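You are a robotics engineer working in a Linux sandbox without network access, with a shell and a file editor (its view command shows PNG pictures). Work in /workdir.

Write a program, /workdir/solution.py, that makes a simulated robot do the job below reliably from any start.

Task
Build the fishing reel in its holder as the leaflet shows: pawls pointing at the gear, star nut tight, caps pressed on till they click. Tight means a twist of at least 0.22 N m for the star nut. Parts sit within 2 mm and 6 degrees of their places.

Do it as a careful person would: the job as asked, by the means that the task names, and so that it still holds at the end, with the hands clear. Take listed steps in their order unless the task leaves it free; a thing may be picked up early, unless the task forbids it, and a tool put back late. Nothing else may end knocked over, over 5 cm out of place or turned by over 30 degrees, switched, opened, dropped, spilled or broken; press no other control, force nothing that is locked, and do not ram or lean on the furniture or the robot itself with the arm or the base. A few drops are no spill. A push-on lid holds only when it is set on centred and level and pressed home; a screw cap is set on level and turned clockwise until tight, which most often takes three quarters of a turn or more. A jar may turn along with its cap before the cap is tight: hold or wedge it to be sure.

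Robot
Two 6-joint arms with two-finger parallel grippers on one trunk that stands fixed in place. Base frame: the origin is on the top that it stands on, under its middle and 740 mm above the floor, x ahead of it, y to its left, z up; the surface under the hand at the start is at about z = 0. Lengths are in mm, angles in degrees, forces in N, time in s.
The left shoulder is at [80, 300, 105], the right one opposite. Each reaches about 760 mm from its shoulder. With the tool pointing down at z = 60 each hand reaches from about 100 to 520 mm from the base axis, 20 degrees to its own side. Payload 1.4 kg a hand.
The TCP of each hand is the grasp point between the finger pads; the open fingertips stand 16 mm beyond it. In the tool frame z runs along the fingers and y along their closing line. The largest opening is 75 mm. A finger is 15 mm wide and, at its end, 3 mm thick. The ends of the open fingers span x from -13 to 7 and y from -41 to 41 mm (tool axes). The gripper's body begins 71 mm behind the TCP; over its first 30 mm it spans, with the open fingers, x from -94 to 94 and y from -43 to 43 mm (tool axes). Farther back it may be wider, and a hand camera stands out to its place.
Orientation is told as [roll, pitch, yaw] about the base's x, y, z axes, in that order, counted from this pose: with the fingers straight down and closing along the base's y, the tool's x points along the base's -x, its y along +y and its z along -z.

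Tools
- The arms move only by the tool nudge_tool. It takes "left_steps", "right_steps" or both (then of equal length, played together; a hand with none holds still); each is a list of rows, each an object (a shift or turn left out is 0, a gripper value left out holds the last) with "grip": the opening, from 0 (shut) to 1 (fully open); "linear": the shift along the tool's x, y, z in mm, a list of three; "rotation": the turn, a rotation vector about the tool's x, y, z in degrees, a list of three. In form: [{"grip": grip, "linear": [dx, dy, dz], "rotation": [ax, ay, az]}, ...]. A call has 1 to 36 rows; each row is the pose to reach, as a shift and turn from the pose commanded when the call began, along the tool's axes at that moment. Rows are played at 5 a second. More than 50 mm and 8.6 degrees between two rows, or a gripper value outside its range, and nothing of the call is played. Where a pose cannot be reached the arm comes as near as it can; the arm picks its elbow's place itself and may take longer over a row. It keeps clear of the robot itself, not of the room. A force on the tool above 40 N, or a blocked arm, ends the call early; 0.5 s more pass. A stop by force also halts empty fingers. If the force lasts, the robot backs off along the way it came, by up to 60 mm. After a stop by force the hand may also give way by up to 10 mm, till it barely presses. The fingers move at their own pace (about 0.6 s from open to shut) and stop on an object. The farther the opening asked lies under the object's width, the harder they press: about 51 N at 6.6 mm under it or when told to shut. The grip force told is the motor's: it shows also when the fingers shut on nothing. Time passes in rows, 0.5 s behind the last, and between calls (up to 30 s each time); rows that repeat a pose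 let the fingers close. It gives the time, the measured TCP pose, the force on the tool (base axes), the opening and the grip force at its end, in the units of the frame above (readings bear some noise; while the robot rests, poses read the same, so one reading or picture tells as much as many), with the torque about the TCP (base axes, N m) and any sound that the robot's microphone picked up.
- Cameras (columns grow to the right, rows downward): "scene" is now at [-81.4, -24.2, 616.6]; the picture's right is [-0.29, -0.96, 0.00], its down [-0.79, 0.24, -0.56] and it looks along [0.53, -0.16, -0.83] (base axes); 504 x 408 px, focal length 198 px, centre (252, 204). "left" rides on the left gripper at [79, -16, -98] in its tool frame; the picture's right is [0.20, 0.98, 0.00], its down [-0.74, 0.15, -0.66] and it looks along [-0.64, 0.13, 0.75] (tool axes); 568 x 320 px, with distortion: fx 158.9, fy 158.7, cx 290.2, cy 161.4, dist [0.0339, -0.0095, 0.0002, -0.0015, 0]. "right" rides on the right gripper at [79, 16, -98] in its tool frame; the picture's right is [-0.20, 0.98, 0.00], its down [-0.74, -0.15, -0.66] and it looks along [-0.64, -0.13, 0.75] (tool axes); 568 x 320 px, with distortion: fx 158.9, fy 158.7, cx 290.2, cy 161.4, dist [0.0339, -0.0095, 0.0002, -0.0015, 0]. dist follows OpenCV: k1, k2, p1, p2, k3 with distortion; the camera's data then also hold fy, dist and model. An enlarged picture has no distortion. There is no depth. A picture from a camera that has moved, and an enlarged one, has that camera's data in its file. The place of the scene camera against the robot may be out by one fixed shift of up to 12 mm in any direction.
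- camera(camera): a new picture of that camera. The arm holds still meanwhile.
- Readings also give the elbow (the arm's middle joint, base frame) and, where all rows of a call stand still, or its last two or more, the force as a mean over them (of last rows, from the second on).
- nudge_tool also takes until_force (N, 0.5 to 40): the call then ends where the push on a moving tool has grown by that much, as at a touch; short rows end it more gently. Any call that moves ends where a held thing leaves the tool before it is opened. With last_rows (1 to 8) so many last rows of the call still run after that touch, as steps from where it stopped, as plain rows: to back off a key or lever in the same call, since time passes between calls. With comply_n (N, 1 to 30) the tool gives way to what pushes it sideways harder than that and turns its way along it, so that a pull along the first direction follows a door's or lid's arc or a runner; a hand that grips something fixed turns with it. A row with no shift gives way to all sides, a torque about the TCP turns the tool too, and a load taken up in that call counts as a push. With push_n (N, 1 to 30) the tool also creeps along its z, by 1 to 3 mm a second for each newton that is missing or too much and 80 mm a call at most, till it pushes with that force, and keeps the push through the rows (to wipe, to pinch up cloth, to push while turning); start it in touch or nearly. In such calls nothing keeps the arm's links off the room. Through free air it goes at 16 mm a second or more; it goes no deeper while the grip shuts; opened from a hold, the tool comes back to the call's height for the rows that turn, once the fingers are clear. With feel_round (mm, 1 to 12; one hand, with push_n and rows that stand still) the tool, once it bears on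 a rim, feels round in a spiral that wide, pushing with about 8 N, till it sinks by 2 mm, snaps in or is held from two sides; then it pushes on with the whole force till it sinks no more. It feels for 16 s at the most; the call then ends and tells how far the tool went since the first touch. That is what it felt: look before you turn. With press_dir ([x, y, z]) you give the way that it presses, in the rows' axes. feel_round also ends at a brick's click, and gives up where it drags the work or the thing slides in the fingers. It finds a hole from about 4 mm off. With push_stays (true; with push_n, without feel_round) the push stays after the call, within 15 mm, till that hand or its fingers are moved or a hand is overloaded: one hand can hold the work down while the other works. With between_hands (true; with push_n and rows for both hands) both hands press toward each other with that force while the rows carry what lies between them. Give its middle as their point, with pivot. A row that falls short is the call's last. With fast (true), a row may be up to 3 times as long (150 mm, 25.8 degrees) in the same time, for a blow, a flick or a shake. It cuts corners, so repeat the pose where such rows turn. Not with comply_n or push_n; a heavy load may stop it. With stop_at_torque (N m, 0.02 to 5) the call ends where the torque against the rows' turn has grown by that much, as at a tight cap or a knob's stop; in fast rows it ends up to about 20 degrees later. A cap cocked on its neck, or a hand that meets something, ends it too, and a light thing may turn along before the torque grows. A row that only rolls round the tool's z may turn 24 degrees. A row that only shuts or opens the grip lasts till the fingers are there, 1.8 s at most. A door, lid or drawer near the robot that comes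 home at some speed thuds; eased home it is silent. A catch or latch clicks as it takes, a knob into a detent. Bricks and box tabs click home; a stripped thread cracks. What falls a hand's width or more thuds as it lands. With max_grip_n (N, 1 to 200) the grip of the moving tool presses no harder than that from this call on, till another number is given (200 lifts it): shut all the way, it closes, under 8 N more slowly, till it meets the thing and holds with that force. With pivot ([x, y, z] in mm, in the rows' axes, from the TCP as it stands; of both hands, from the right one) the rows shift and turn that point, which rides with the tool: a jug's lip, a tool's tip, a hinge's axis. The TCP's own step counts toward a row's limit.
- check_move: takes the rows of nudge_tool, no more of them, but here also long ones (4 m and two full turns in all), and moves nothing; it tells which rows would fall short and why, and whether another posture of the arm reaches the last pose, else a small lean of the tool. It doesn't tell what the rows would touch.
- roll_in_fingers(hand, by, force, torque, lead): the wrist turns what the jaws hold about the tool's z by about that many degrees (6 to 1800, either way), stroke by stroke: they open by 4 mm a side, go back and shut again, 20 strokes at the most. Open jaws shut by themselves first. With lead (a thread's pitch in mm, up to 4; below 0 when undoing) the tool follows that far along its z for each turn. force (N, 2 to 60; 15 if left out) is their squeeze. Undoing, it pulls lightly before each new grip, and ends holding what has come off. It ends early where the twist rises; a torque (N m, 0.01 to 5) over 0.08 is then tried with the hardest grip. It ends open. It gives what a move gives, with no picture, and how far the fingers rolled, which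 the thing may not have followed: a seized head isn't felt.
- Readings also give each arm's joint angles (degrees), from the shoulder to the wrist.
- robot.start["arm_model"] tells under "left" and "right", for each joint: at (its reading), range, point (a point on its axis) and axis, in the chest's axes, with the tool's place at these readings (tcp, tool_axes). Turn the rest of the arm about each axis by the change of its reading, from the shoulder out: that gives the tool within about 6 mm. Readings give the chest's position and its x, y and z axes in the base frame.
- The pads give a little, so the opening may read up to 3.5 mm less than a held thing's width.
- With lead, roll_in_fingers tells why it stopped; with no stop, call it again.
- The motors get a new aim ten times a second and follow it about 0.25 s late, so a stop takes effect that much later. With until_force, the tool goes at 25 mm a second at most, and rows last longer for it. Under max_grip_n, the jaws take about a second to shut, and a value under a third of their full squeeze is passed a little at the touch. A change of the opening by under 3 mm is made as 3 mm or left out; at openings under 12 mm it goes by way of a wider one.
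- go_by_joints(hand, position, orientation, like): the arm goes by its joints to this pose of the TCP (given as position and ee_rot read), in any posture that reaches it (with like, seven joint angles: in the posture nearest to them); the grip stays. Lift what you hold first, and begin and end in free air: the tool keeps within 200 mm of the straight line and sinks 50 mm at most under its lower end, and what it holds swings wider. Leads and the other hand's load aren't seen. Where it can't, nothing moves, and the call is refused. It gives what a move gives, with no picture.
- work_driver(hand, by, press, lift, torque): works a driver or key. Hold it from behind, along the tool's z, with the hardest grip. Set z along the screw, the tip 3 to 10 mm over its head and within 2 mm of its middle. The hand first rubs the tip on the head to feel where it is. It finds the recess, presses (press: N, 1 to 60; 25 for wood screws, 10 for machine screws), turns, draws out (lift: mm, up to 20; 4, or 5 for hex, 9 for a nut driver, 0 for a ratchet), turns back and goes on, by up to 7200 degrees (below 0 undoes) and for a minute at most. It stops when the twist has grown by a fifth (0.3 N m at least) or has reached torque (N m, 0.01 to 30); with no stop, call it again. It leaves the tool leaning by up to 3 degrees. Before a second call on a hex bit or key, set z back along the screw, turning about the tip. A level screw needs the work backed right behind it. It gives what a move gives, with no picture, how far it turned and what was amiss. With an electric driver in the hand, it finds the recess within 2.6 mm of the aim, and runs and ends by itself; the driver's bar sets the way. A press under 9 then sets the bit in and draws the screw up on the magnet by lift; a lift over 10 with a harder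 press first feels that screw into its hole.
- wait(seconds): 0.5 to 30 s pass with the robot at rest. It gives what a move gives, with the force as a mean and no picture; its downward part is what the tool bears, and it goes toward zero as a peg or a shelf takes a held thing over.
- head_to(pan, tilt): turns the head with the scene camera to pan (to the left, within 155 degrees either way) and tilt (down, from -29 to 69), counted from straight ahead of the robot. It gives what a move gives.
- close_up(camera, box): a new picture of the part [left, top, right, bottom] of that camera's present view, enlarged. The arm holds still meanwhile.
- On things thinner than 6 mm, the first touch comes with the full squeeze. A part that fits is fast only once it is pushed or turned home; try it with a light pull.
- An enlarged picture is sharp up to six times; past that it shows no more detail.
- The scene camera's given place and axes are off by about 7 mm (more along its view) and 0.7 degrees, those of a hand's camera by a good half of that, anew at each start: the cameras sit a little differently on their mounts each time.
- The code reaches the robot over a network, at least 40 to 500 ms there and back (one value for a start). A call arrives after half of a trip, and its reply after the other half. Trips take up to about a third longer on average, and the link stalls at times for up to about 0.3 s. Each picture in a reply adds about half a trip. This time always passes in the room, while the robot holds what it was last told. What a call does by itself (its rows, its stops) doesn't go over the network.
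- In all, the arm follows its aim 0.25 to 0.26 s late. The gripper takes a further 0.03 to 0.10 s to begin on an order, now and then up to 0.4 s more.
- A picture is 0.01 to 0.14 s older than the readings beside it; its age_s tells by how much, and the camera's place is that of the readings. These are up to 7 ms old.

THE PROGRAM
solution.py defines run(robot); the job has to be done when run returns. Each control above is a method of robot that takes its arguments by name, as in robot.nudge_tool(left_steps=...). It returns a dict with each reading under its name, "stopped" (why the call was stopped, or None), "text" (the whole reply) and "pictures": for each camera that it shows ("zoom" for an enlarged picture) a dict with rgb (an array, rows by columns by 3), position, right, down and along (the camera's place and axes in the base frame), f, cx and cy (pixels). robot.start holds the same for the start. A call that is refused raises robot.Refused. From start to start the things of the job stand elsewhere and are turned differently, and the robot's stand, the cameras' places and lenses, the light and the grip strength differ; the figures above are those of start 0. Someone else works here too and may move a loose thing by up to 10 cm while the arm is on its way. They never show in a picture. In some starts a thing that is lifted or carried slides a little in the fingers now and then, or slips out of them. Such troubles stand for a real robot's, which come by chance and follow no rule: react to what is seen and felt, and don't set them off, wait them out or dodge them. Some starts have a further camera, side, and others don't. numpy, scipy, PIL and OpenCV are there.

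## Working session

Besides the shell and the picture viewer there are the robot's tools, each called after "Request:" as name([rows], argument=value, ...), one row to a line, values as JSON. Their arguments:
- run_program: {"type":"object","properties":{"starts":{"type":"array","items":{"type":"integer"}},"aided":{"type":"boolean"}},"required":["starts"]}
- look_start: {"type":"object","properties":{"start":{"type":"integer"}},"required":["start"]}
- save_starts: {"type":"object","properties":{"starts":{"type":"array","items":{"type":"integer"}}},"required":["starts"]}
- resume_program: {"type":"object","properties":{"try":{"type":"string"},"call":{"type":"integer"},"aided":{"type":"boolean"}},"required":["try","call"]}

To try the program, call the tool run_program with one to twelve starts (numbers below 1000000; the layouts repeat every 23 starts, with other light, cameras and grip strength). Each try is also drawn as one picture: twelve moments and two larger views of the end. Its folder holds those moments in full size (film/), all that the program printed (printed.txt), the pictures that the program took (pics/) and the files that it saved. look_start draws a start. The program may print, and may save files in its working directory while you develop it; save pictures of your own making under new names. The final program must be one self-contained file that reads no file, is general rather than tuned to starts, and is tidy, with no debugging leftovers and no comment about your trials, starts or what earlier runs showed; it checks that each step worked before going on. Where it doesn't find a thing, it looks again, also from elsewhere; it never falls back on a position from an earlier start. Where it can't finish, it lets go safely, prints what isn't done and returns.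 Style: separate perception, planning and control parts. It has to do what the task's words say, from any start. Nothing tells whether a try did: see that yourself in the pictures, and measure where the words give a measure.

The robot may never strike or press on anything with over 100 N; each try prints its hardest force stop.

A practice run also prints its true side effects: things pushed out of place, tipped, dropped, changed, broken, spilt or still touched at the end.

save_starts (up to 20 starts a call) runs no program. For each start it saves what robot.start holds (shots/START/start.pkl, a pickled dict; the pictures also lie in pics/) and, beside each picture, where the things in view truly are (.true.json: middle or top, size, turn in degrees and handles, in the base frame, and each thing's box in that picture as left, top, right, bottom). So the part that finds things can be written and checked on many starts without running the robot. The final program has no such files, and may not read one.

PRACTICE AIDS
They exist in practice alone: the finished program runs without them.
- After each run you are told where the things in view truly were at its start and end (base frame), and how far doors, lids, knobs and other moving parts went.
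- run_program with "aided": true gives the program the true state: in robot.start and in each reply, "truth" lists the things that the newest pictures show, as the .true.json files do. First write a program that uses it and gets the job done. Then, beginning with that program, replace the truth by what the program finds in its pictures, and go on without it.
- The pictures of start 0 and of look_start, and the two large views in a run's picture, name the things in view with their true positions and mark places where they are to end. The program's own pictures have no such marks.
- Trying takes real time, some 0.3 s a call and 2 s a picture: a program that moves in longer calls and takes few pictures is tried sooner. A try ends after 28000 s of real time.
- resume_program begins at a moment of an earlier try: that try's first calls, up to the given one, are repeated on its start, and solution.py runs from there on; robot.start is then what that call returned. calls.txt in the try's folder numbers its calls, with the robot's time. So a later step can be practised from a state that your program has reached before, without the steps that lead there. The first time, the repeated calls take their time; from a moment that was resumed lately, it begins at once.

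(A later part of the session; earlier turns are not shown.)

```bash
cd /workdir && cat src/00_head.py src/10_geometry.py src/15_kinematics.py src/20_solids.py
```

```text
"""Builds the fishing reel in its holder, in the order that the leaflet shows.

Parts of this file: geometry, the shapes of the things, perception, planning, control, and the job.
Lengths are in mm and angles in degrees.
"""
import copy
import functools
import itertools
import math

import cv2
import numpy as np
from scipy import ndimage
from scipy.spatial import cKDTree


# ======================================================================================================
# Geometry
# ======================================================================================================

UP = np.array([0.0, 0.0, 1.0])
TOOL_DOWN = np.diag([-1.0, 1.0, -1.0])


def norm(v):
    return float(np.linalg.norm(v))


def unit(v):
    v = np.asarray(v, float)
    return v / np.maximum(np.linalg.norm(v, axis=-1, keepdims=True), 1e-12)


def wrap(angle, period=360.0):
    return (angle + period / 2) % period - period / 2


def bearing_of(v):
    return math.degrees(math.atan2(v[1], v[0]))


def heading(angle):
    return np.array([math.cos(math.radians(angle)), math.sin(math.radians(angle)), 0.0])


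def flat(v):
    return np.array([v[0], v[1], 0.0])


def rotation(vector):
    return cv2.Rodrigues(np.radians(np.asarray(vector, float)))[0]


def rotation_vector(matrix):
    axis = np.array([matrix[2, 1] - matrix[1, 2], matrix[0, 2] - matrix[2, 0], matrix[1, 0] - matrix[0, 1]]) / 2
    sine, cosine = norm(axis), (np.trace(matrix) - 1) / 2
    if sine < 1e-4 and cosine < 0:
        return np.degrees(cv2.Rodrigues(matrix)[0].ravel())
    return unit(axis) * math.degrees(math.atan2(sine, cosine))


def rot_x(a):
    c, s = math.cos(math.radians(a)), math.sin(math.radians(a))
    return np.array([[1, 0, 0], [0, c, -s], [0, s, c]])


def rot_y(a):
    c, s = math.cos(math.radians(a)), math.sin(math.radians(a))
    return np.array([[c, 0, s], [0, 1, 0], [-s, 0, c]])


def rot_z(a):
    c, s = math.cos(math.radians(a)), math.sin(math.radians(a))
    return np.array([[c, -s, 0], [s, c, 0], [0, 0, 1]])


def angle_between(a, b):
    return math.degrees(math.atan2(norm(np.cross(a, b)), float(np.dot(a, b))))


def turn_onto(a, b):
    """The shortest turn that takes the direction a to the direction b."""
    return rotation(unit(np.cross(a, b)) * angle_between(a, b))


class Pose:
    """A place and an orientation; also the map from its own frame to the frame that it is told in."""

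    def __init__(self, p=(0, 0, 0), R=None):
        self.p = np.array(p, float)
        self.R = np.eye(3) if R is None else np.array(R, float)

    @staticmethod
    def upright(x, y, z=0.0, yaw=0.0):
        return Pose((x, y, z), rot_z(yaw))

    def __matmul__(self, other):
        return Pose(self.p + self.R @ other.p, self.R @ other.R)

    def __call__(self, points):
        return np.asarray(points, float) @ self.R.T + self.p

    def inverse(self):
        return Pose(-self.R.T @ self.p, self.R.T)

    def shifted(self, by):
        return Pose(self.p + by, self.R)

    def raised(self, by):
        return Pose(self.p + by * UP, self.R)

    def turned(self, R, about=None):
        about = self.p if about is None else about
        return Pose(about + R @ (self.p - about), R @ self.R)

    def toward(self, other, share):
        turn = rotation_vector(other.R @ self.R.T)
        return Pose(self.p + share * (other.p - self.p), rotation(share * turn) @ self.R)

    def turn_to(self, other):
        return norm(rotation_vector(other.R @ self.R.T))

    @property
    def axis(self):
        return self.R[:, 2]

    @property
    def tilt(self):
        return angle_between(self.axis, UP)

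    @property
    def yaw(self):
        return bearing_of(turn_onto(self.axis, UP) @ self.R[:, 0])

    def levelled(self):
        return Pose(self.p, rot_z(self.yaw))


# ======================================================================================================
# Geometry: the arm's kinematics
# ======================================================================================================

SIDES = ("left", "right")
SHOULDER_OUT, UPPER_ARM, FOREARM, FOREARM_BEND, WRIST_LINK = 20.0, 264.0, 252.24, 13.76, 74.0
WRIST_TO_TCP = np.array([44.0, 0.0, 166.4])
LOWEST_JOINTS = np.array([-148.0, -88.0, 2.0, -88.0, -88.0, -118.0])
HIGHEST_JOINTS = np.array([148.0, 118.0, 175.0, 88.0, 88.0, 118.0])


def tool_axes(direction, lean=0.0, roll=0.0):
    """Fingers down with the camera looking along a compass direction, then leant that way, then rolled."""
    return rot_z(direction) @ rot_y(-lean) @ rot_z(roll) @ TOOL_DOWN


class Linkage:
    """One arm. Its joints: turn, shoulder, elbow, wrist pitch, wrist swing, wrist roll."""

    def __init__(self, side):
        self.side = side
        self.sign = 1 if side == "left" else -1
        self.base = np.array([60.0, 300.0 * self.sign, 105.0])

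    def chain(self, q):
        """The shoulder, elbow, pitch and wrist points, and the tool's pose."""
        turn = rot_z(q[0])
        shoulder = self.base + SHOULDER_OUT * turn[:, 0]
        elbow = shoulder + UPPER_ARM * turn @ rot_y(q[1])[:, 2]
        pitch = elbow + FOREARM * turn @ rot_y(q[1] + q[2] - FOREARM_BEND)[:, 2]
        link = turn @ rot_y(q[1] + q[2] + q[3])
        wrist = pitch + WRIST_LINK * link[:, 2]
        axes = link @ rot_x(-q[4]) @ rot_z(q[5])
        return shoulder, elbow, pitch, wrist, Pose(wrist + axes @ WRIST_TO_TCP, axes)

    def links(self, q):
        """The arm from the shoulder to the back of the hand, as rods."""
        shoulder, elbow, pitch, wrist, tool = self.chain(q)
        bend = elbow + 60 * rot_z(q[0]) @ rot_y(q[1] + q[2] - 90)[:, 2]
        return [Capsule(shoulder, elbow, 44), Capsule(elbow, bend, 50), Capsule(bend, pitch, 38),
                Capsule(pitch, wrist, 44), Capsule(wrist, wrist + 40 * tool.axis, 46)]

    def tool(self, q):
        return self.chain(q)[4]

    def solve(self, pose):
        """Joint angles for a pose, and by how much the arm is too short for it."""
        wrist = pose.p - pose.R @ WRIST_TO_TCP - self.base
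        turn = bearing_of(wrist)
        axes = rot_z(-turn) @ pose.R
        swing = math.degrees(math.asin(np.clip(axes[1, 2], -1, 1)))
        slope = math.degrees(math.atan2(axes[0, 2], axes[2, 2])) % 360
        link = rot_y(slope)
        roll = bearing_of(rot_x(swing) @ link.T @ axes[:, 0])
        out = math.hypot(wrist[0], wrist[1]) - SHOULDER_OUT - WRIST_LINK * link[0, 2]
        up = wrist[2] - WRIST_LINK * link[2, 2]
        span = math.hypot(out, up)
        bend = math.acos(np.clip((span ** 2 - UPPER_ARM ** 2 - FOREARM ** 2) / (2 * UPPER_ARM * FOREARM), -1, 1))
        shoulder = math.degrees(math.atan2(out, up)
                                - math.atan2(FOREARM * math.sin(bend), UPPER_ARM + FOREARM * math.cos(bend)))
        elbow = math.degrees(bend) + FOREARM_BEND
        return np.array([turn, shoulder, elbow, slope - shoulder - elbow, swing, roll]), span - UPPER_ARM - FOREARM

    def jacobian(self, q):
        """The tool's shift (m) and turn (rad) for a radian of each joint."""
        shoulder, elbow, pitch, wrist, tool = self.chain(q)
        across = heading(q[0] + 90)
        swing = -rot_z(q[0]) @ rot_y(q[1] + q[2] + q[3])[:, 0]
        axes = np.array([UP, across, across, across, swing, tool.axis])
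        points = np.array([self.base, shoulder, elbow, pitch, wrist, wrist])
        return np.vstack([np.cross(axes, tool.p - points).T / 1000, axes.T])

    def twist(self, q, point):
        """The shift (mm) of a point on the tool, and the tool's turn, for a degree of each joint."""
        jacobian = self.jacobian(q)
        shifts = 1000 * jacobian[:3] + np.cross(jacobian[3:].T, point - self.tool(q).p).T
        return np.vstack([np.radians(shifts), jacobian[3:]])

    def reach_to(self, point):
        return norm(flat(point - self.base))

    def direction_to(self, point):
        return bearing_of(point - self.base)

# ======================================================================================================
# Solids: what the things look like
# ======================================================================================================

FAR = 1e9
QUARTER_TURN = rot_z(90).T


def shares(n):
    return (np.arange(n) + 0.5)[:, None] / n


def round_directions(n, over=360.0, start=0.0):
    angles = np.radians(start + over * shares(n))
    return np.hstack([np.cos(angles), np.sin(angles), 0 * angles])


def span_in_slab(start, step, low, high):
    """Along rays, the stretch over which one coordinate lies between two values."""
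    step = np.where(np.abs(step) < 1e-9, 1e-9, step)
    a, b = (low - start) / step, (high - start) / step
    return np.minimum(a, b), np.maximum(a, b)


def span_in_circle(start, step, radius):
    """Along rays, the stretch that lies within an upright cylinder about the origin."""
    a = np.maximum((step ** 2).sum(1), 1e-12)
    b = (start * step).sum(1)
    root = b * b - a * ((start ** 2).sum(1) - radius ** 2)
    half = np.sqrt(np.maximum(root, 0))
    return np.where(root > 0, (-b - half) / a, FAR), np.where(root > 0, (-b + half) / a, FAR)


class Lathe:
    """A turned solid. Its wall and its bore are lists of (radius, z) from below.

    The rings (radius, z, weight) are the circles on it that show as edges; the top's rim may be rounded.
    """

    def __init__(self, wall, bore=(), rings=(), at=(0, 0), rounded=0.0, weight=1.0):
        self.wall, self.bore = ([(*a, *b) for a, b in zip(line, line[1:]) if b[1] > a[1]] for line in (wall, bore))
        self.rings, self.rounded, self.weight = rings, rounded, weight
        self.at = np.array([at[0], at[1], 0.0])
        if rounded:
            r0, z0, r1, z1 = self.wall.pop()
            self.wall += [(r0, z0, r1, z1 - rounded), (r1, z1 - rounded, r1 - 0.6 * rounded, z1)]

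    def edges(self, eye, spacing, counts):
        eye, found = eye - self.at, []
        for radius, z, weight in self.rings:
            out = round_directions(counts.of(2 * math.pi * radius / spacing, 10))
            found.append((radius * out + z * UP, out @ QUARTER_TURN, weight))
        far, toward = max(math.hypot(eye[0], eye[1]), 1e-6), bearing_of(eye)
        for r0, z0, r1, z1 in self.wall[:-1] if self.rounded else self.wall:
            cosine = (r0 + (r1 - r0) / (z1 - z0) * (eye[2] - z0)) / far
            n = counts.of((z1 - z0) / spacing, 0)
            if counts.of(abs(cosine) < 1, 0) and n:
                for sign in (-1, 1):
                    out = heading(toward + sign * math.degrees(math.acos(np.clip(cosine, -1, 1))))
                    low, high = r0 * out + z0 * UP, r1 * out + z1 * UP
                    found.append((low + shares(n) * (high - low), np.tile(unit(high - low), (n, 1)), 1.0))
        if self.rounded:
            radius, z = self.wall[-1][:2]
            out = round_directions(counts.of(math.pi * radius / spacing, 6), 180, toward + 90)
            core = (radius - self.rounded) * out + z * UP
            across, up = ((eye - core) * out).sum(1), eye[2] - z
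            slope = np.arctan2(up, across) - np.arccos(self.rounded / np.hypot(up, across))
            normals = np.cos(slope)[:, None] * out + np.sin(slope)[:, None] * UP
            points = core + self.rounded * normals
            found.append((points, unit(np.cross(normals, eye - points)), 1.0))
        return [(points + self.at, tangents, weight * self.weight) for points, tangents, weight in found]

    def hides(self, points, rays):
        points, inside = points - self.at, 0.0
        for sections, sign in ((self.wall, 1), (self.bore, -1)):
            for r0, z0, r1, z1 in sections:
                a, b = span_in_slab(points[:, 2], rays[:, 2], z0, z1)
                c, d = span_in_circle(points[:, :2], rays[:, :2], min(r0, r1) - 0.03 if sign > 0 else max(r0, r1) + 0.03)
                inside += sign * np.maximum(np.minimum(b, d) - np.maximum(np.maximum(a, c), 0), 0)
        return inside > 0.1 + np.zeros(len(points))

    def pieces(self):
        """Convex pieces, each as its corner points."""
        out = round_directions(24)
        return [np.concatenate([r0 * out + z0 * UP, r1 * out + z1 * UP]) + self.at for r0, z0, r1, z1 in self.wall]

    def distances(self, points):
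        radii, z = np.hypot(*(points - self.at)[:, :2].T), points[:, 2]
        return np.min([np.maximum(radii - max(r0, r1), np.maximum(z0 - z, z - z1)) for r0, z0, r1, z1 in self.wall]
                      or [FAR + z], 0)

    def cloud(self, spacing):
        """Points on the surface."""
        if not self.wall:
            return []
        path = np.reshape(self.wall, (-1, 2)).tolist() + np.reshape(self.bore, (-1, 2)).tolist()[::-1]
        path = np.array(path + [(0.01, path[-1][1])] * bool(path[-1][1]))
        profile = np.concatenate([np.linspace(a, b, 1 + math.ceil(norm(b - a) / spacing))[1:] for a, b in zip(path, path[1:])])
        return [r * round_directions(max(6, math.ceil(7 * r / spacing))) + z * UP + self.at for r, z in profile]


class Block:
    """A convex solid between two polygons with the same number of corners."""

    def __init__(self, bottom, top, weight=1.0, show="top sides bottom"):
        self.bottom, self.top = np.array(bottom, float), np.array(top, float)
        self.weight = weight
        ahead = np.roll(np.arange(len(self.top)), -1)
        lines = {"top": zip(self.top, self.top[ahead]), "sides": zip(self.bottom, self.top),
                 "bottom": zip(self.bottom, self.bottom[ahead])}
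        self.lines = [line for name in show.split() for line in lines[name]]
        normals = np.cross(self.bottom[ahead] - self.bottom + self.top[ahead] - self.top, self.top - self.bottom)
        anchors = np.concatenate([self.bottom, [self.bottom[0], self.top[0]]])
        caps = [np.cross(face, face[ahead]).sum(0) for face in (self.bottom, self.top)]
        normals = unit(np.concatenate([normals, caps]))
        middle = (self.bottom.mean(0) + self.top.mean(0)) / 2
        self.normals = normals * np.sign(((anchors - middle) * normals).sum(1))[:, None]
        self.limits = (anchors * self.normals).sum(1) - 0.03

    @staticmethod
    def prism(polygon, z0, z1, **options):
        return Block([(x, y, z0) for x, y in polygon], [(x, y, z1) for x, y in polygon], **options)

    @staticmethod
    def box(x0, x1, y0, y1, z0, z1, **options):
        return Block.prism([(x0, y0), (x1, y0), (x1, y1), (x0, y1)], z0, z1, **options)

    def edges(self, eye, spacing, counts):
        return line_samples(self.lines, spacing, counts, self.weight)

    def hides(self, points, rays):
        slope = rays @ self.normals.T
        slope = np.where(np.abs(slope) < 1e-9, 1e-9, slope)
        reach = (self.limits - points @ self.normals.T) / slope
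        enter = np.maximum(np.where(slope < 0, reach, -FAR).max(1), 0)
        return np.where(slope > 0, reach, FAR).min(1) - enter > 0.1

    def pieces(self):
        return [np.concatenate([self.bottom, self.top])]

    def distances(self, points):
        return (points @ self.normals.T - self.limits).max(1)

    def cloud(self, spacing):
        middle, found = np.tile(self.top.mean(0), (len(self.top), 1)), []
        for start, end in ((self.bottom, self.top), (self.top, middle)):
            for ring in np.linspace(start, end, 1 + math.ceil(np.abs(end - start).max() / spacing))[1:]:
                found += [np.linspace(a, b, 1 + math.ceil(norm(b - a) / spacing))[1:] for a, b in zip(ring, np.roll(ring, 1, 0))]
        return found


class Bar(Block):
    """A box with rounded edges. What shows of it is its outline and the border of its flat top."""

    def __init__(self, x0, x1, y0, y1, z0, z1, rounded, weight=1.0):
        self.core, solid = (Block.box(x0 + d, x1 - d, y0 + d, y1 - d, z0 + d, z1 - d) for d in (rounded, 0.43 * rounded))
        super().__init__(solid.bottom, solid.top, weight)
        self.rounded = rounded

    def edges(self, eye, spacing, counts):
        outline, corners = [], self.core.pieces()[0]
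        for (a, b), sign in itertools.product(self.core.lines, (-1, 1)):
            out = sign * unit(np.cross(b - a, eye - a))
            out = unit(out + self.rounded / norm(eye - a) * unit(eye - a))
            if counts.of(((corners - a) @ out).max() < 1e-6, 0):
                outline.append((a + self.rounded * out, b + self.rounded * out))
        border = [(a + self.rounded * UP, b + self.rounded * UP) for a, b in self.core.lines[:4]]
        return (line_samples(outline, spacing, counts, self.weight)
                + line_samples(border, spacing, counts, 0.4 * self.weight))


class Capsule:
    """A rod with round ends. It shows no edges; it only stands in the way."""

    weight = 0.0

    def __init__(self, a, b, radius):
        self.a, self.b, self.radius = np.array(a, float), np.array(b, float), radius

    def hides(self, points, rays):
        offsets = self.a + shares(8) * (self.b - self.a) - points[:, None]
        along = np.maximum((offsets * rays[:, None]).sum(2), 0)
        return ((offsets ** 2).sum(2) - along ** 2).min(1) < self.radius ** 2

    def distances(self, points):
        share = np.clip((points - self.a) @ (self.b - self.a) / max(norm(self.b - self.a) ** 2, 1e-9), 0, 1)
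        return np.linalg.norm(points - self.a - share[:, None] * (self.b - self.a), axis=1) - self.radius

    def pieces(self):
        ball = self.radius * unit([v for v in itertools.product((-1, 0, 1), repeat=3) if any(v)])
        return [np.concatenate([self.a + ball, self.b + ball])]

    def cloud(self, spacing):
        ball = self.radius * unit([v for v in itertools.product((-1, 0, 1), repeat=3) if any(v)])
        return [middle + ball for middle in np.linspace(self.a, self.b, 2 + int(norm(self.b - self.a) / 25))]


class Lines:
    """Edges that belong to no solid of their own."""

    def __init__(self, path, closed=False, weight=1.0):
        path = np.array(path, float)
        self.lines = list(zip(path, np.roll(path, -1, 0)))[:None if closed else -1]
        self.weight = weight

    def edges(self, eye, spacing, counts):
        return line_samples(self.lines, spacing, counts, self.weight)

    def hides(self, points, rays):
        return np.zeros(len(points), bool)

    def pieces(self):
        return []

    def distances(self, points):
        return np.full(len(points), FAR)

    def cloud(self, spacing):
        return []


def line_samples(lines, spacing, counts, weight):
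    found = []
    for a, b in lines:
        n = counts.of(norm(b - a) / spacing, 1)
        found.append((a + shares(n) * (b - a), np.tile(unit(b - a), (n, 1)), weight * min(norm(b - a) / spacing, 1)))
    return found


class Counts:
    def of(self, wanted, least):
        return max(int(round(float(wanted))), least)


class Shape:
    """Solids in one frame. The origin is under the thing, on its main axis, and z points up."""

    def __init__(self, solids):
        self.solids = list(solids)
        self.pieces = [piece for solid in self.solids for piece in solid.pieces()]
        corners = np.concatenate(self.pieces) if self.pieces else self.edges(UP, 5)[0]
        self.corners = corners
        self.radius = float(np.hypot(corners[:, 0], corners[:, 1]).max())
        self.height = float(corners[:, 2].max())

    def cloud(self):
        spacing = np.clip(self.radius / 20, 2.0, 12.0)
        return np.concatenate([points for solid in self.solids for points in solid.cloud(spacing)])

    def distances(self, points):
        """How far points are from the shape, at the least."""
        return np.min([solid.distances(points) for solid in self.solids], 0)

    def edges(self, eye, spacing, counts=Counts()):
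        """Points on the edges, the edges' directions there, and how much each point counts."""
        found = [edge for solid in self.solids if solid.weight for edge in solid.edges(eye, spacing, counts)]
        return (np.concatenate([e[0] for e in found]), np.concatenate([e[1] for e in found]),
                np.concatenate([np.full(len(e[0]), e[2]) for e in found]))

    def hides(self, points, eye):
        rays = unit(eye - points)
        hidden = np.zeros(len(points), bool)
        for solid in self.solids:
            hidden |= solid.hides(points, rays)
        return hidden
```

```bash
cd /workdir && cat src/25_parts.py src/30_vision.py
```

```text
# ======================================================================================================
# The things of the job, and the hand
# ======================================================================================================

SPINDLE_TOP = 98.0
PAWL_PIN, PAWL_PIN_TOP = 35.0, 16.7
GUARD_PINS, GUARD_PIN_TOP = -68.2, 19.7
HANDLE_PIN, HANDLE_PIN_TOP = 41.2, 57.0
HOLDER_TOP = 18.0
REST_TOP = 15.0
FINGERTIP = 16.0
LEAFLET_TOP = 57.0


def pin(radius, chamfer, z0, z1, at):
    return Lathe([(radius, z0), (radius, z1 - chamfer), (radius - chamfer, z1)],
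                 rings=[(radius - chamfer, z1, 1.5), (radius, z1 - chamfer, 0.4)], at=at, weight=1.8)


def bush(radius, height, bevel, bore, mouth, foot=1.0, printed=()):
    """A plain ring with a bevelled rim and a countersunk bore; foot tells how well its lower edge shows."""
    wall = [(radius, 0), (radius, height - bevel), (radius - bevel, height)]
    hole = [(bore, 0), (bore, height - mouth + bore), (mouth, height)]
    rings = [(radius, 0, foot)] + [(r, z, 1.0) for r, z in wall[1:] + hole[1:]] + [(r, height, 1.5) for r in printed]
    return Shape([Lathe(wall, hole, rings)])


def guide_block(axes, inner, outer, sides, top_inner):
    def level(start, z):
        return [axes @ [r, w, z] for r, w in ((start, sides[0]), (outer, sides[0]), (outer, sides[1]), (start, sides[1]))]
    return [Block(level(inner, HOLDER_TOP), level(inner, 24), show="sides bottom"),
            Block(level(inner, 24), level(top_inner, 30), show="top sides")]


def holder_shape():
    solids = [Block.box(-80, 80, -85, 95, 0, HOLDER_TOP)]
    solids += [Block.box(80 * s, 100 * s, -7, 17, 0, 4, weight=0.3) for s in (-1, 1)]
    for direction in (35, 145, 215, 325):
        solids += guide_block(rot_z(direction), 61.3, 72, (-8, 8), 65)
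    for sign in (-1, 1):
        solids += guide_block(np.diag([sign, 1, 1]), 8.7, 20, (65.5, 76.2), 12)
    return Shape(solids)


def plate_shape():
    dish = Lathe([(60, 0), (60, 15.2)], [(56.65, 5.5), (56.65, 15.2)],
                 [(60, 0, 1), (60, 15.2, 1), (56.65, 15.2, 0.6), (56.65, 5.5, 0.3)])
    spindle = Lathe([(6, 5.5), (6, 72.7), (5, 72.7), (5, 97), (4, SPINDLE_TOP)], weight=1.5,
                    rings=[(9.05, 6.8, 1), (5, 72.7, 0.7), (5, 97, 0.5), (4, SPINDLE_TOP, 1.5)])
    pins = [pin(3.0, 1.0, 5.5, PAWL_PIN_TOP, (s * PAWL_PIN, 0)) for s in (-1, 1)]
    pins += [pin(3.45, 1.35, 4.6, GUARD_PIN_TOP, (s * 18, GUARD_PINS)) for s in (-1, 1)]
    lug, stem = Block.box(-25.7, 25.7, -76.9, -54, 0, 4.6), Block.box(-7, 7, 58, 81, 0, 12.2)
    return Shape([dish, spindle, lug, stem, Bar(-34, 34, 81, 84.6, 0, 15, 1.6, 0.7)] + pins)


def spool_shape():
    body = Lathe([(54, 0), (54, 3), (46, 3), (46, 20.5), (54, 20.5), (54, 23.65), (17.9, 23.65), (17.9, 36)],
                 [(6.4, 0), (6.4, 27.7), (12.5, 27.7), (12.5, 34.8), (13.7, 36)],
                 [(54, 0, 1), (54, 23.65, 1), (17.9, 23.65, 0.5), (17.6, 36, 1.5), (13.7, 36, 1.5),
                  (12.5, 27.7, 0.7), (6.4, 27.7, 1)])
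    pins = [pin(3.95, 1.3, 23.65, HANDLE_PIN_TOP, (s * HANDLE_PIN, 0)) for s in (-1, 1)]
    dots = [Lathe([], at=38.24 * heading(a), rings=[(4.85, 23.65, 0.7)]) for a in (45, 90, 135, 225, 270, 315)]
    return Shape([body] + pins + dots)


def guard_shape():
    legs = [Lathe([(7, 0), (7, 15.6), (4.45, 15.6), (4.45, 32.4)], rings=[(7, 0, 0.5), (7, 15.6, 1)], at=(s * 18, 0))
            for s in (-1, 1)]
    return Shape([Bar(-22.8, 22.8, -5.9, 5.9, 32.3, 41, 1.65, 1.5)] + legs)


def pawl_shape():
    def teardrop(radius, z):
        start = math.degrees(math.acos(radius / 15.2))
        return [(15.2, 0, z)] + [radius * heading(a) + z * UP for a in np.linspace(start, 360 - start, 15)]
    return Shape([Block(teardrop(7.4, 0), teardrop(7.4, 9), show="top"), Lines(teardrop(7.6, 0), True, 0.4),
                  Lathe([], rings=[(3.87, 9, 1), (3.3, 8.4, 0.6)])])


def gear_shape():
    teeth = np.array([(16.2 if k % 2 else 18.5) * heading(11.25 * k) for k in range(32)])
    return Shape([Lines(teeth + 8.3 * UP, True), Lines(teeth, True, 0.6),
                  Lathe([(16.2, 0), (16.2, 8.3)], [(6.2, 0), (6.2, 8.3)], weight=0),
                  Lathe([(10, 8.3), (10, 9)], [(6.2, 8.3), (6.5, 9)], [(6.5, 9, 1.5), (6.15, 8.5, 1), (10, 9, 0.2)])])


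def nut_shape():
    arm = np.array([(9, -4.4, 0), (20.3, -2.35, 0), (22, 0, 0), (20.3, 2.35, 0), (9, 4.4, 0)])
    hub = Lathe([(10.7, 0), (10.7, 11)], [(5.5, 0), (5.5, 11)], [(5.5, 11, 2), (10.7, 11, 0.4), (10.7, 0, 0.5)])
    return Shape([hub] + [Block.prism((arm @ rot_z(60 * k).T)[:, :2], 1.5, 10.5, show="top bottom") for k in range(6)])


def washer_shape(z=0.0):
    rings = [(17, z + 3, 1), (17, z, 0.5), (6.6, z + 3, 1.5), (6.6, z, 0.7)]
    return Shape([Lathe([(17, z), (17, z + 3)], [(6.6, z), (6.6, z + 3)], rings)])


def cap_shape(radius):
    return Shape([Lathe([(radius, 0), (radius, 13)], rings=[(radius, 0, 1)], rounded=radius / 2)])


def rest_shape():
    return Shape([Block.box(-30, 30, -25, 25, 0, 5), Block.box(-6.8, 6.8, -25, 25, 5, REST_TOP)])


def finger_solids(gap):
    """Both fingers in the tool's frame: wedges with a flat side toward the camera."""
    levels = [(FINGERTIP, -6.2, 6.4, 2.5), (-12.2, -26.2, 7.2, 7.05), (-25, -38, 7.35, 12.3), (-37, -58, 7.5, 17.2),
              (-50, -94, 7.7, 22.5), (-58, -94, 7.8, 25.5)]
    solids = []
    for sign in (-1, 1):
        rings = [[(x, sign * (gap / 2 + y), z) for x, y in ((far, 0), (near, 0), (near, thick), (far, thick))]
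                 for z, far, near, thick in levels]
        solids += [Block(a, b, weight=0) for a, b in zip(rings, rings[1:])]
        solids += [Lines([ring[2] for ring in rings[4::-1]] + [rings[0][1]] + [ring[0] for ring in rings[:3]])]
    return solids


@functools.lru_cache(maxsize=64)
def hand_shape(gap):
    half = max(45.0, gap / 2 + 26)
    return Shape(finger_solids(gap) + [Block.box(-95, 9, -half, half, -104, -57, weight=0)])


@functools.lru_cache(maxsize=2)
def camera_shape(sign):
    lens = (84, -17 * sign, -103)
    return Shape([Capsule((-10, 0, -114), lens, 8), Capsule(lens, lens, 21), Capsule((-44, 0, -110), (-44, 0, -140), 30)])


def feet_shape():
    """The mast's foot and the plates that the arms stand on."""
    solids = [Lathe([(50, 0), (50, 40), (44, 40), (44, 58), (31, 58), (31, 105)], rings=[(50, 0, 1)])]
    for side in (-300, 300):
        solids += [Block.box(25, 95, side - 100, side + 100, 0, 0.5, show="top")]
        solids += [Lathe([], at=(x, side + y), rings=[(3, 0, 1.5)]) for x in (40, 80) for y in (-90, -50, 50, 90)]
    return Shape(solids)


def leaflet_shape():
    board = [[(-210, y - 2, z), (210, y - 2, z), (210, y, z), (-210, y, z)] for y, z in ((-94.5, 0), (LEAFLET_TOP, 265))]
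    stand = [[(-210, y0, z), (210, y0, z), (210, y1, z), (-210, y1, z)] for y0, y1, z in ((-94, 96, 0), (2, 4, 170))]
    rim = [board[0][0], board[0][1], board[1][1], board[1][0]]
    return Shape([Block(*board, weight=0), Block(*stand, weight=0), Lines(np.array(rim) - [0, 0.2, 0], True)])


FEET = feet_shape()
MAST = Shape([Capsule((0, 0, 105), (-160, 0, 560), 20)] + [Capsule((60, y, 30), (60, y, 105), 42) for y in (-300, 300)])
HEAD = Shape([Capsule((-125, -50, 600), (-125, 50, 600), 55)])


class Kind:
    """A kind of thing. It looks the same after a turn by its period (0: it is round)."""

    def __init__(self, name, shape, paint, period=0.0, count=1, weight=0.0):
        self.name, self.shape, self.paint = name, shape, paint
        self.period, self.count, self.weight = period, count, weight

    def yaws(self, step):
        return np.arange(0, self.period, self.period / math.ceil(self.period / step)) if self.period else [0.0]


LEAFLET = Kind("leaflet", leaflet_shape(), "paper", 360)
HOLDER = Kind("holder", holder_shape(), "wood", 360)
PLATE = Kind("back plate", plate_shape(), "black", 360, weight=3.0)
PAWL = Kind("pawl", pawl_shape(), "steel", 360, 2)
GEAR = Kind("gear", gear_shape(), "brass", 22.5)
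BEARING = Kind("bearing", bush(12, 8, 0.6, 6.5, 7.5, 0.4, (8.1, 10.33)), "sealed", count=2)
SPOOL = Kind("spool", spool_shape(), "red", 180, weight=1.5)
REST = Kind("washer rest", rest_shape(), "wood", 180)
WASHER = Kind("cork washer", washer_shape(), "wood")
REST_WITH_WASHER = Kind("cork washer on its rest", Shape(REST.shape.solids + washer_shape(REST_TOP).solids), "wood", 180)
PRESSURE_PLATE = Kind("pressure plate", bush(17, 8, 0.5, 6.35, 7.35, 0.4), "steel")
SLEEVE = Kind("sleeve", bush(10, 12, 0.45, 6.4, 7.4), "black")
NUT = Kind("star nut", nut_shape(), "brass", 60)
SPINDLE_CAP = Kind("spindle cap", cap_shape(9.5), "red")
HANDLE = Kind("handle", bush(9, 25, 0.4, 4.35, 5.65), "ivory", count=2)
HANDLE_CAP = Kind("handle cap", cap_shape(8), "blue", count=2)
GUARD = Kind("line guard", guard_shape(), "steel", 180)
LARGE_KINDS = {HOLDER: 85, PLATE: 60, SPOOL: 54}
SMALL_KINDS = (PAWL, GEAR, BEARING, REST_WITH_WASHER, PRESSURE_PLATE, SLEEVE, NUT, SPINDLE_CAP, HANDLE, HANDLE_CAP, GUARD)

# ======================================================================================================
# Perception: pictures, and fitting shapes to the edges in them
# ======================================================================================================

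EDGE_BINS = 8


class View:
    """A picture without distortion, with its camera. The camera's pose may be told in any frame.

    The blockers are shapes with poses that stand in the way, such as the fingers.
    """

    def __init__(self, rgb, f, centre, pose, blockers=(), filled=None):
        self.rgb, self.f, self.centre, self.pose = rgb, f, np.array(centre, float), pose
        self.size = np.array(rgb.shape[1::-1])
        self.blockers = list(blockers)
        self.filled = np.ones(rgb.shape[:2], bool) if filled is None else filled
        self._tones = self._grain = self._edge_maps = None

    @staticmethod
    def stitched(pictures, pose, blockers=()):
        """One view from enlarged pictures that were taken from one place, with their exposures made alike."""
        f = float(np.median([picture["f"] for picture in pictures]))
        tiles = [(p["rgb"], f / p["f"], (0.5 - np.array([p["cx"], p["cy"]])) * f / p["f"]) for p in pictures]
        starts = np.array([start for _, _, start in tiles])
        ends = np.array([start + (np.array(rgb.shape[1::-1]) - 1) * stretch for rgb, stretch, start in tiles])
        centre = -starts.min(0)
        width, height = np.floor(ends.max(0) + centre + 1e-6).astype(int) + 1
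        whole, filled = np.zeros((height, width, 3), np.float32), np.zeros((height, width), bool)
        for (rgb, stretch, start), end in zip(tiles, ends):
            low, high = np.ceil(start + centre - 1e-6).astype(int), np.floor(end + centre + 1e-6).astype(int) + 1
            move = np.hstack([stretch * np.eye(2), (start + centre - low)[:, None]])
            tile = cv2.warpAffine(rgb, move, tuple(map(int, high - low)), flags=cv2.INTER_CUBIC,
                                  borderMode=cv2.BORDER_REPLICATE).astype(np.float32)
            area = np.s_[low[1]:high[1], low[0]:high[0]]
            shared = filled[area] & (tile.max(2) < 240) & (tile.max(2) > 25)
            if shared.sum() > 100:
                tile *= np.clip(np.median(whole[area][shared].sum(1) / tile[shared].sum(1)), 0.7, 1.4)
            whole[area] = np.where(filled[area][..., None], whole[area], tile)
            filled[area] = True
        return View(np.clip(whole + 0.5, 0, 255).astype(np.uint8), f, centre, pose, blockers, filled)

    def around(self, points, margin, finest=None):
        """The part of the view that shows some points with a margin (mm), at most so many pixels to the mm."""
        pixels, scale = self.project(points), self.scale(np.mean(points, 0))
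        low = np.clip(pixels.min(0) - margin * scale - 8, 0, self.size - 16).astype(int)
        high = np.clip(pixels.max(0) + margin * scale + 8, low + 16, self.size).astype(int)
        area = np.s_[low[1]:high[1], low[0]:high[0]]
        part = View(self.rgb[area], self.f, self.centre - low, self.pose, self.blockers, self.filled[area])
        return part.shrunk(finest / scale) if finest and finest < 0.8 * scale else part

    def shrunk(self, factor):
        rgb, filled = (cv2.resize(a, None, fx=factor, fy=factor, interpolation=cv2.INTER_AREA)
                       for a in (self.rgb, self.filled.astype(np.float32)))
        return View(rgb, self.f * factor, (self.centre + 0.5) * factor - 0.5, self.pose, self.blockers, filled > 0.99)

    def seen_from(self, pose):
        """The same picture, with another idea of where its camera was."""
        view = copy.copy(self)
        view.pose = pose
        return view

    def moved(self, by):
        """The same view, told in another frame."""
        view = copy.copy(self)
        view.pose, view.blockers = by @ self.pose, [(shape, by @ pose) for shape, pose in self.blockers]
        return view

    def sample(self, image, pixels):
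        at = np.clip(np.round(pixels), 0, self.size - 1).astype(int)
        return image[at[..., 1], at[..., 0]]

    def project(self, points):
        local = (np.asarray(points, float) - self.pose.p) @ self.pose.R
        return self.f * local[..., :2] / np.maximum(local[..., 2:], 1.0) + self.centre

    def rays(self, pixels):
        plane = (np.asarray(pixels, float) - self.centre) / self.f
        return unit(np.concatenate([plane, np.ones(plane.shape[:-1] + (1,))], -1)) @ self.pose.R.T

    def on_plane(self, pixels, z):
        rays = self.rays(pixels)
        return self.pose.p + rays * (z - self.pose.p[2]) / np.minimum(rays[..., 2:], -1e-3)

    def scale(self, point):
        """Pixels to the millimetre at a point."""
        return self.f / max(float((point - self.pose.p) @ self.pose.R[:, 2]), 1.0)

    def contains(self, pixels, margin=0):
        return np.all((pixels >= margin) & (pixels <= self.size - 1 - margin), -1) & self.sample(self.filled, pixels)

    @property
    def tones(self):
        """The picture with its dark tones spread, so that edges count alike in light and shade."""
        if self._tones is None:
            self._tones = cv2.GaussianBlur(np.sqrt(self.rgb.astype(np.float32) + 12) * 16, (0, 0), 0.7)
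        return self._tones

    @property
    def grain(self):
        if self._grain is None:
            steps = np.linalg.norm(self.tones[::3, 2::3] - self.tones[::3, :-2:3], axis=2)[self.filled[::3, 2::3]]
            self._grain = float(np.median(steps)) / 2 if steps.size else 1.0
        return self._grain

    @property
    def edge_maps(self):
        """For each edge direction, how clearly an edge of that direction runs through each pixel."""
        if self._edge_maps is None:
            smooth = cv2.GaussianBlur(self.tones, (0, 0), 0.8)
            gx, gy = (cv2.Sobel(smooth, cv2.CV_32F, dx, 1 - dx, scale=0.125) for dx in (1, 0))
            xx, xy, yy = (gx * gx).sum(2), (gx * gy).sum(2), (gy * gy).sum(2)
            strength = (xx + yy) / (xx + yy + (2.5 + self.grain) ** 2)
            across = 0.5 * np.arctan2(2 * xy, xx - yy)
            self._edge_maps = [(strength * np.cos(across - k * math.pi / EDGE_BINS) ** 8).astype(np.float32)
                               for k in range(EDGE_BINS)]
        return self._edge_maps

    def outline(self, shape, pose, spacing=5.0, others=()):
        """The edges of a shape that this view shows: points, pixels, normals in the picture, weights."""
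        scale = self.scale(pose.p + pose.axis * shape.height / 2)
        eye = pose.inverse()(self.pose.p)
        points, tangents, weights = shape.edges(eye, spacing / scale)
        placed = pose(points)
        keep = np.flatnonzero(self.contains(self.project(placed), 3))
        keep = keep[~shape.hides(points[keep], eye)]
        for other, other_pose in list(others) + self.blockers:
            back = other_pose.inverse()
            keep = keep[~other.hides(back(placed[keep]), back(self.pose.p))]
        placed = placed[keep]
        pixels = self.project(placed)
        along = (self.project(placed + 0.05 * tangents[keep] @ pose.R.T) - pixels) / (0.05 * scale)
        seen_length = np.minimum(np.linalg.norm(along, axis=1), 1.0)
        return placed, pixels, unit(along)[:, ::-1] * [1, -1], weights[keep] * seen_length

    def edge_peaks(self, pixels, normals, reach, count=4):
        """Along each normal, where the clearest edges lie and how clear they are (0 to 1)."""
        steps = np.arange(-reach - 2, reach + 2.01, 0.5)
        line = pixels[:, None] + steps[:, None] * normals[:, None]
        sideways = normals[:, None, ::-1] * [1, -1]
        profiles = [cv2.remap(self.tones, (line + k * sideways).astype(np.float32), None, cv2.INTER_LINEAR,
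                              borderMode=cv2.BORDER_REPLICATE) for k in (-2, -1, 0, 1, 2)]
        profile = np.mean(profiles, 0)
        slope = np.linalg.norm(profile[:, 4:] - profile[:, :-4], axis=2) / 2
        crosswise = np.linalg.norm(profiles[4] - profiles[0], axis=2)[:, 3:-3] / 4
        before, here, after = slope[:, :-2], slope[:, 1:-1], slope[:, 2:]
        floor = 1.5 + 0.8 * self.grain
        clear = here ** 2 / (here ** 2 + floor ** 2 + (2 * crosswise) ** 2) * here / (here + 0.5 * floor)
        clear = np.where((here > before) & (here >= after), clear, 0)
        place = steps[3:-3] + 0.25 * (before - after) / np.minimum(before - 2 * here + after, -1e-6)
        best = np.argsort(-clear, 1)[:, :count]
        clear = np.take_along_axis(clear, best, 1)
        return np.where(clear > 0, np.take_along_axis(place, best, 1), 0), clear


def camera_pose(picture):
    u, _, v = np.linalg.svd(np.array([picture["right"], picture["down"], picture["along"]], float).T)
    return Pose(picture["position"], u @ v)


def match_edges(offsets, clear, moved, width):
    """For each outline point the edge that suits it best: how far off it is, and how well it suits."""
    miss = offsets - moved[:, None]
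    suits = clear * np.exp(-0.5 * (miss / width) ** 2)
    best = suits.argmax(1)[:, None]
    return np.take_along_axis(miss, best, 1)[:, 0], np.take_along_axis(suits, best, 1)[:, 0]


def spread(shift, turn, axes=None):
    """The covariance of a pose that may be off by these shifts and turns along the given axes."""
    sizes = np.concatenate([np.broadcast_to(shift, 3), np.broadcast_to(turn, 3)]).astype(float)
    frame = np.kron(np.eye(2), np.eye(3) if axes is None else axes)
    return frame @ np.diag(sizes ** 2) @ frame.T


class Doubt:
    """How far a pose may be off what is expected; its turns are about the given point of its own frame."""

    def __init__(self, covariance, about=(0, 0, 0)):
        self.information, self.about = np.linalg.inv(covariance), np.array(about, float)


class Fit:
    def __init__(self, pose, score, count, information=None):
        self.pose, self.score, self.count, self.information = pose, score, count, information


def refine(views, shape, pose, expected, doubt, others=(), widths=(3.0, 1.6, 1.0), spacing=5.0):
    """Moves a pose till the shape's outline lies on the edges in the views."""
    score, total, information = 0.0, 0.0, doubt.information
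    for width in widths:
        pivot = pose(doubt.about)
        rows, offsets, clear, weights = [], [], [], []
        for view in views:
            points, pixels, normals, weight = view.outline(shape, pose, spacing, others)
            if len(points) < 4:
                continue
            shift = np.stack([((view.project(points + 0.01 * e) - pixels) * normals).sum(1) / 0.01
                              for e in np.eye(3)], 1)
            rows.append(np.hstack([shift, np.radians(np.cross(points - pivot, shift))]))
            found = view.edge_peaks(pixels, normals, math.ceil(2.5 * width + 1))
            offsets.append(found[0])
            clear.append(found[1])
            weights.append(weight)
        if not rows:
            return Fit(pose, 0.0, 0.0, doubt.information)
        rows, offsets, clear, weights = map(np.concatenate, (rows, offsets, clear, weights))
        off = np.concatenate([pivot - expected(doubt.about), rotation_vector(pose.R @ expected.R.T)])
        trust = min(1.0, 25.0 / weights.sum()) / (0.5 * width) ** 2
        step = np.zeros(6)
        for _ in range(8):
            miss, suits = match_edges(offsets, clear, rows @ step, width)
            weighted = rows.T * (weights * suits * trust)
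            information = weighted @ rows + doubt.information
            step += np.linalg.solve(information, weighted @ miss - doubt.information @ (off + step))
        total = float(weights.sum())
        score = float(weights @ match_edges(offsets, clear, rows @ step, width)[1]) / total
        pose = pose.turned(rotation(step[3:]), pivot).shifted(step[:3])
    return Fit(pose, score, total, information)


def slide_search(view, shape, poses, reach, others=(), keep=3, slack=2.0, in_plane=True):
    """Slides each pose's outline over the picture, by up to reach mm, and returns the best places."""
    scale = view.scale(poses[0].p)
    stride = max(1, int(slack))
    span = int(reach * scale / stride) + 1
    pad = span * stride
    maps = [cv2.copyMakeBorder(cv2.GaussianBlur(m, (0, 0), slack * 0.6), pad, pad, pad, pad,
                               cv2.BORDER_CONSTANT, value=0.05) for m in view.edge_maps]
    spacing = max(4.0, shape.radius * scale / 10)
    found = []
    for pose in poses:
        _, pixels, normals, weights = view.outline(shape, pose, spacing, others)
        if len(pixels) < 6:
            continue
        bins = np.round(np.arctan2(normals[:, 1], normals[:, 0]) / math.pi * EDGE_BINS).astype(int) % EDGE_BINS
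        votes = np.zeros((2 * span + 1, 2 * span + 1), np.float32)
        for (u, v), k, weight in zip(np.round(pixels).astype(int), bins, weights):
            votes += np.float32(weight) * maps[k][v:v + 2 * pad + 1:stride, u:u + 2 * pad + 1:stride]
        votes /= weights.sum()
        tops = np.argwhere(votes == cv2.dilate(votes, np.ones((5, 5), np.uint8)))
        middle = pose.p + pose.axis * shape.height / 2
        for row, column in sorted(tops, key=lambda t: -votes[t[0], t[1]])[:keep]:
            ray = view.rays(view.project(middle) + (np.array([column, row]) - span) * stride)
            normal = pose.axis if in_plane else -unit(middle - view.pose.p)
            depth = (middle - view.pose.p) @ normal / min(ray @ normal, -1e-3)
            found.append((float(votes[row, column]), pose.shifted(view.pose.p + depth * ray - middle)))
    found.sort(key=lambda item: -item[0])
    return [pose for _, pose in found[:keep]]
```

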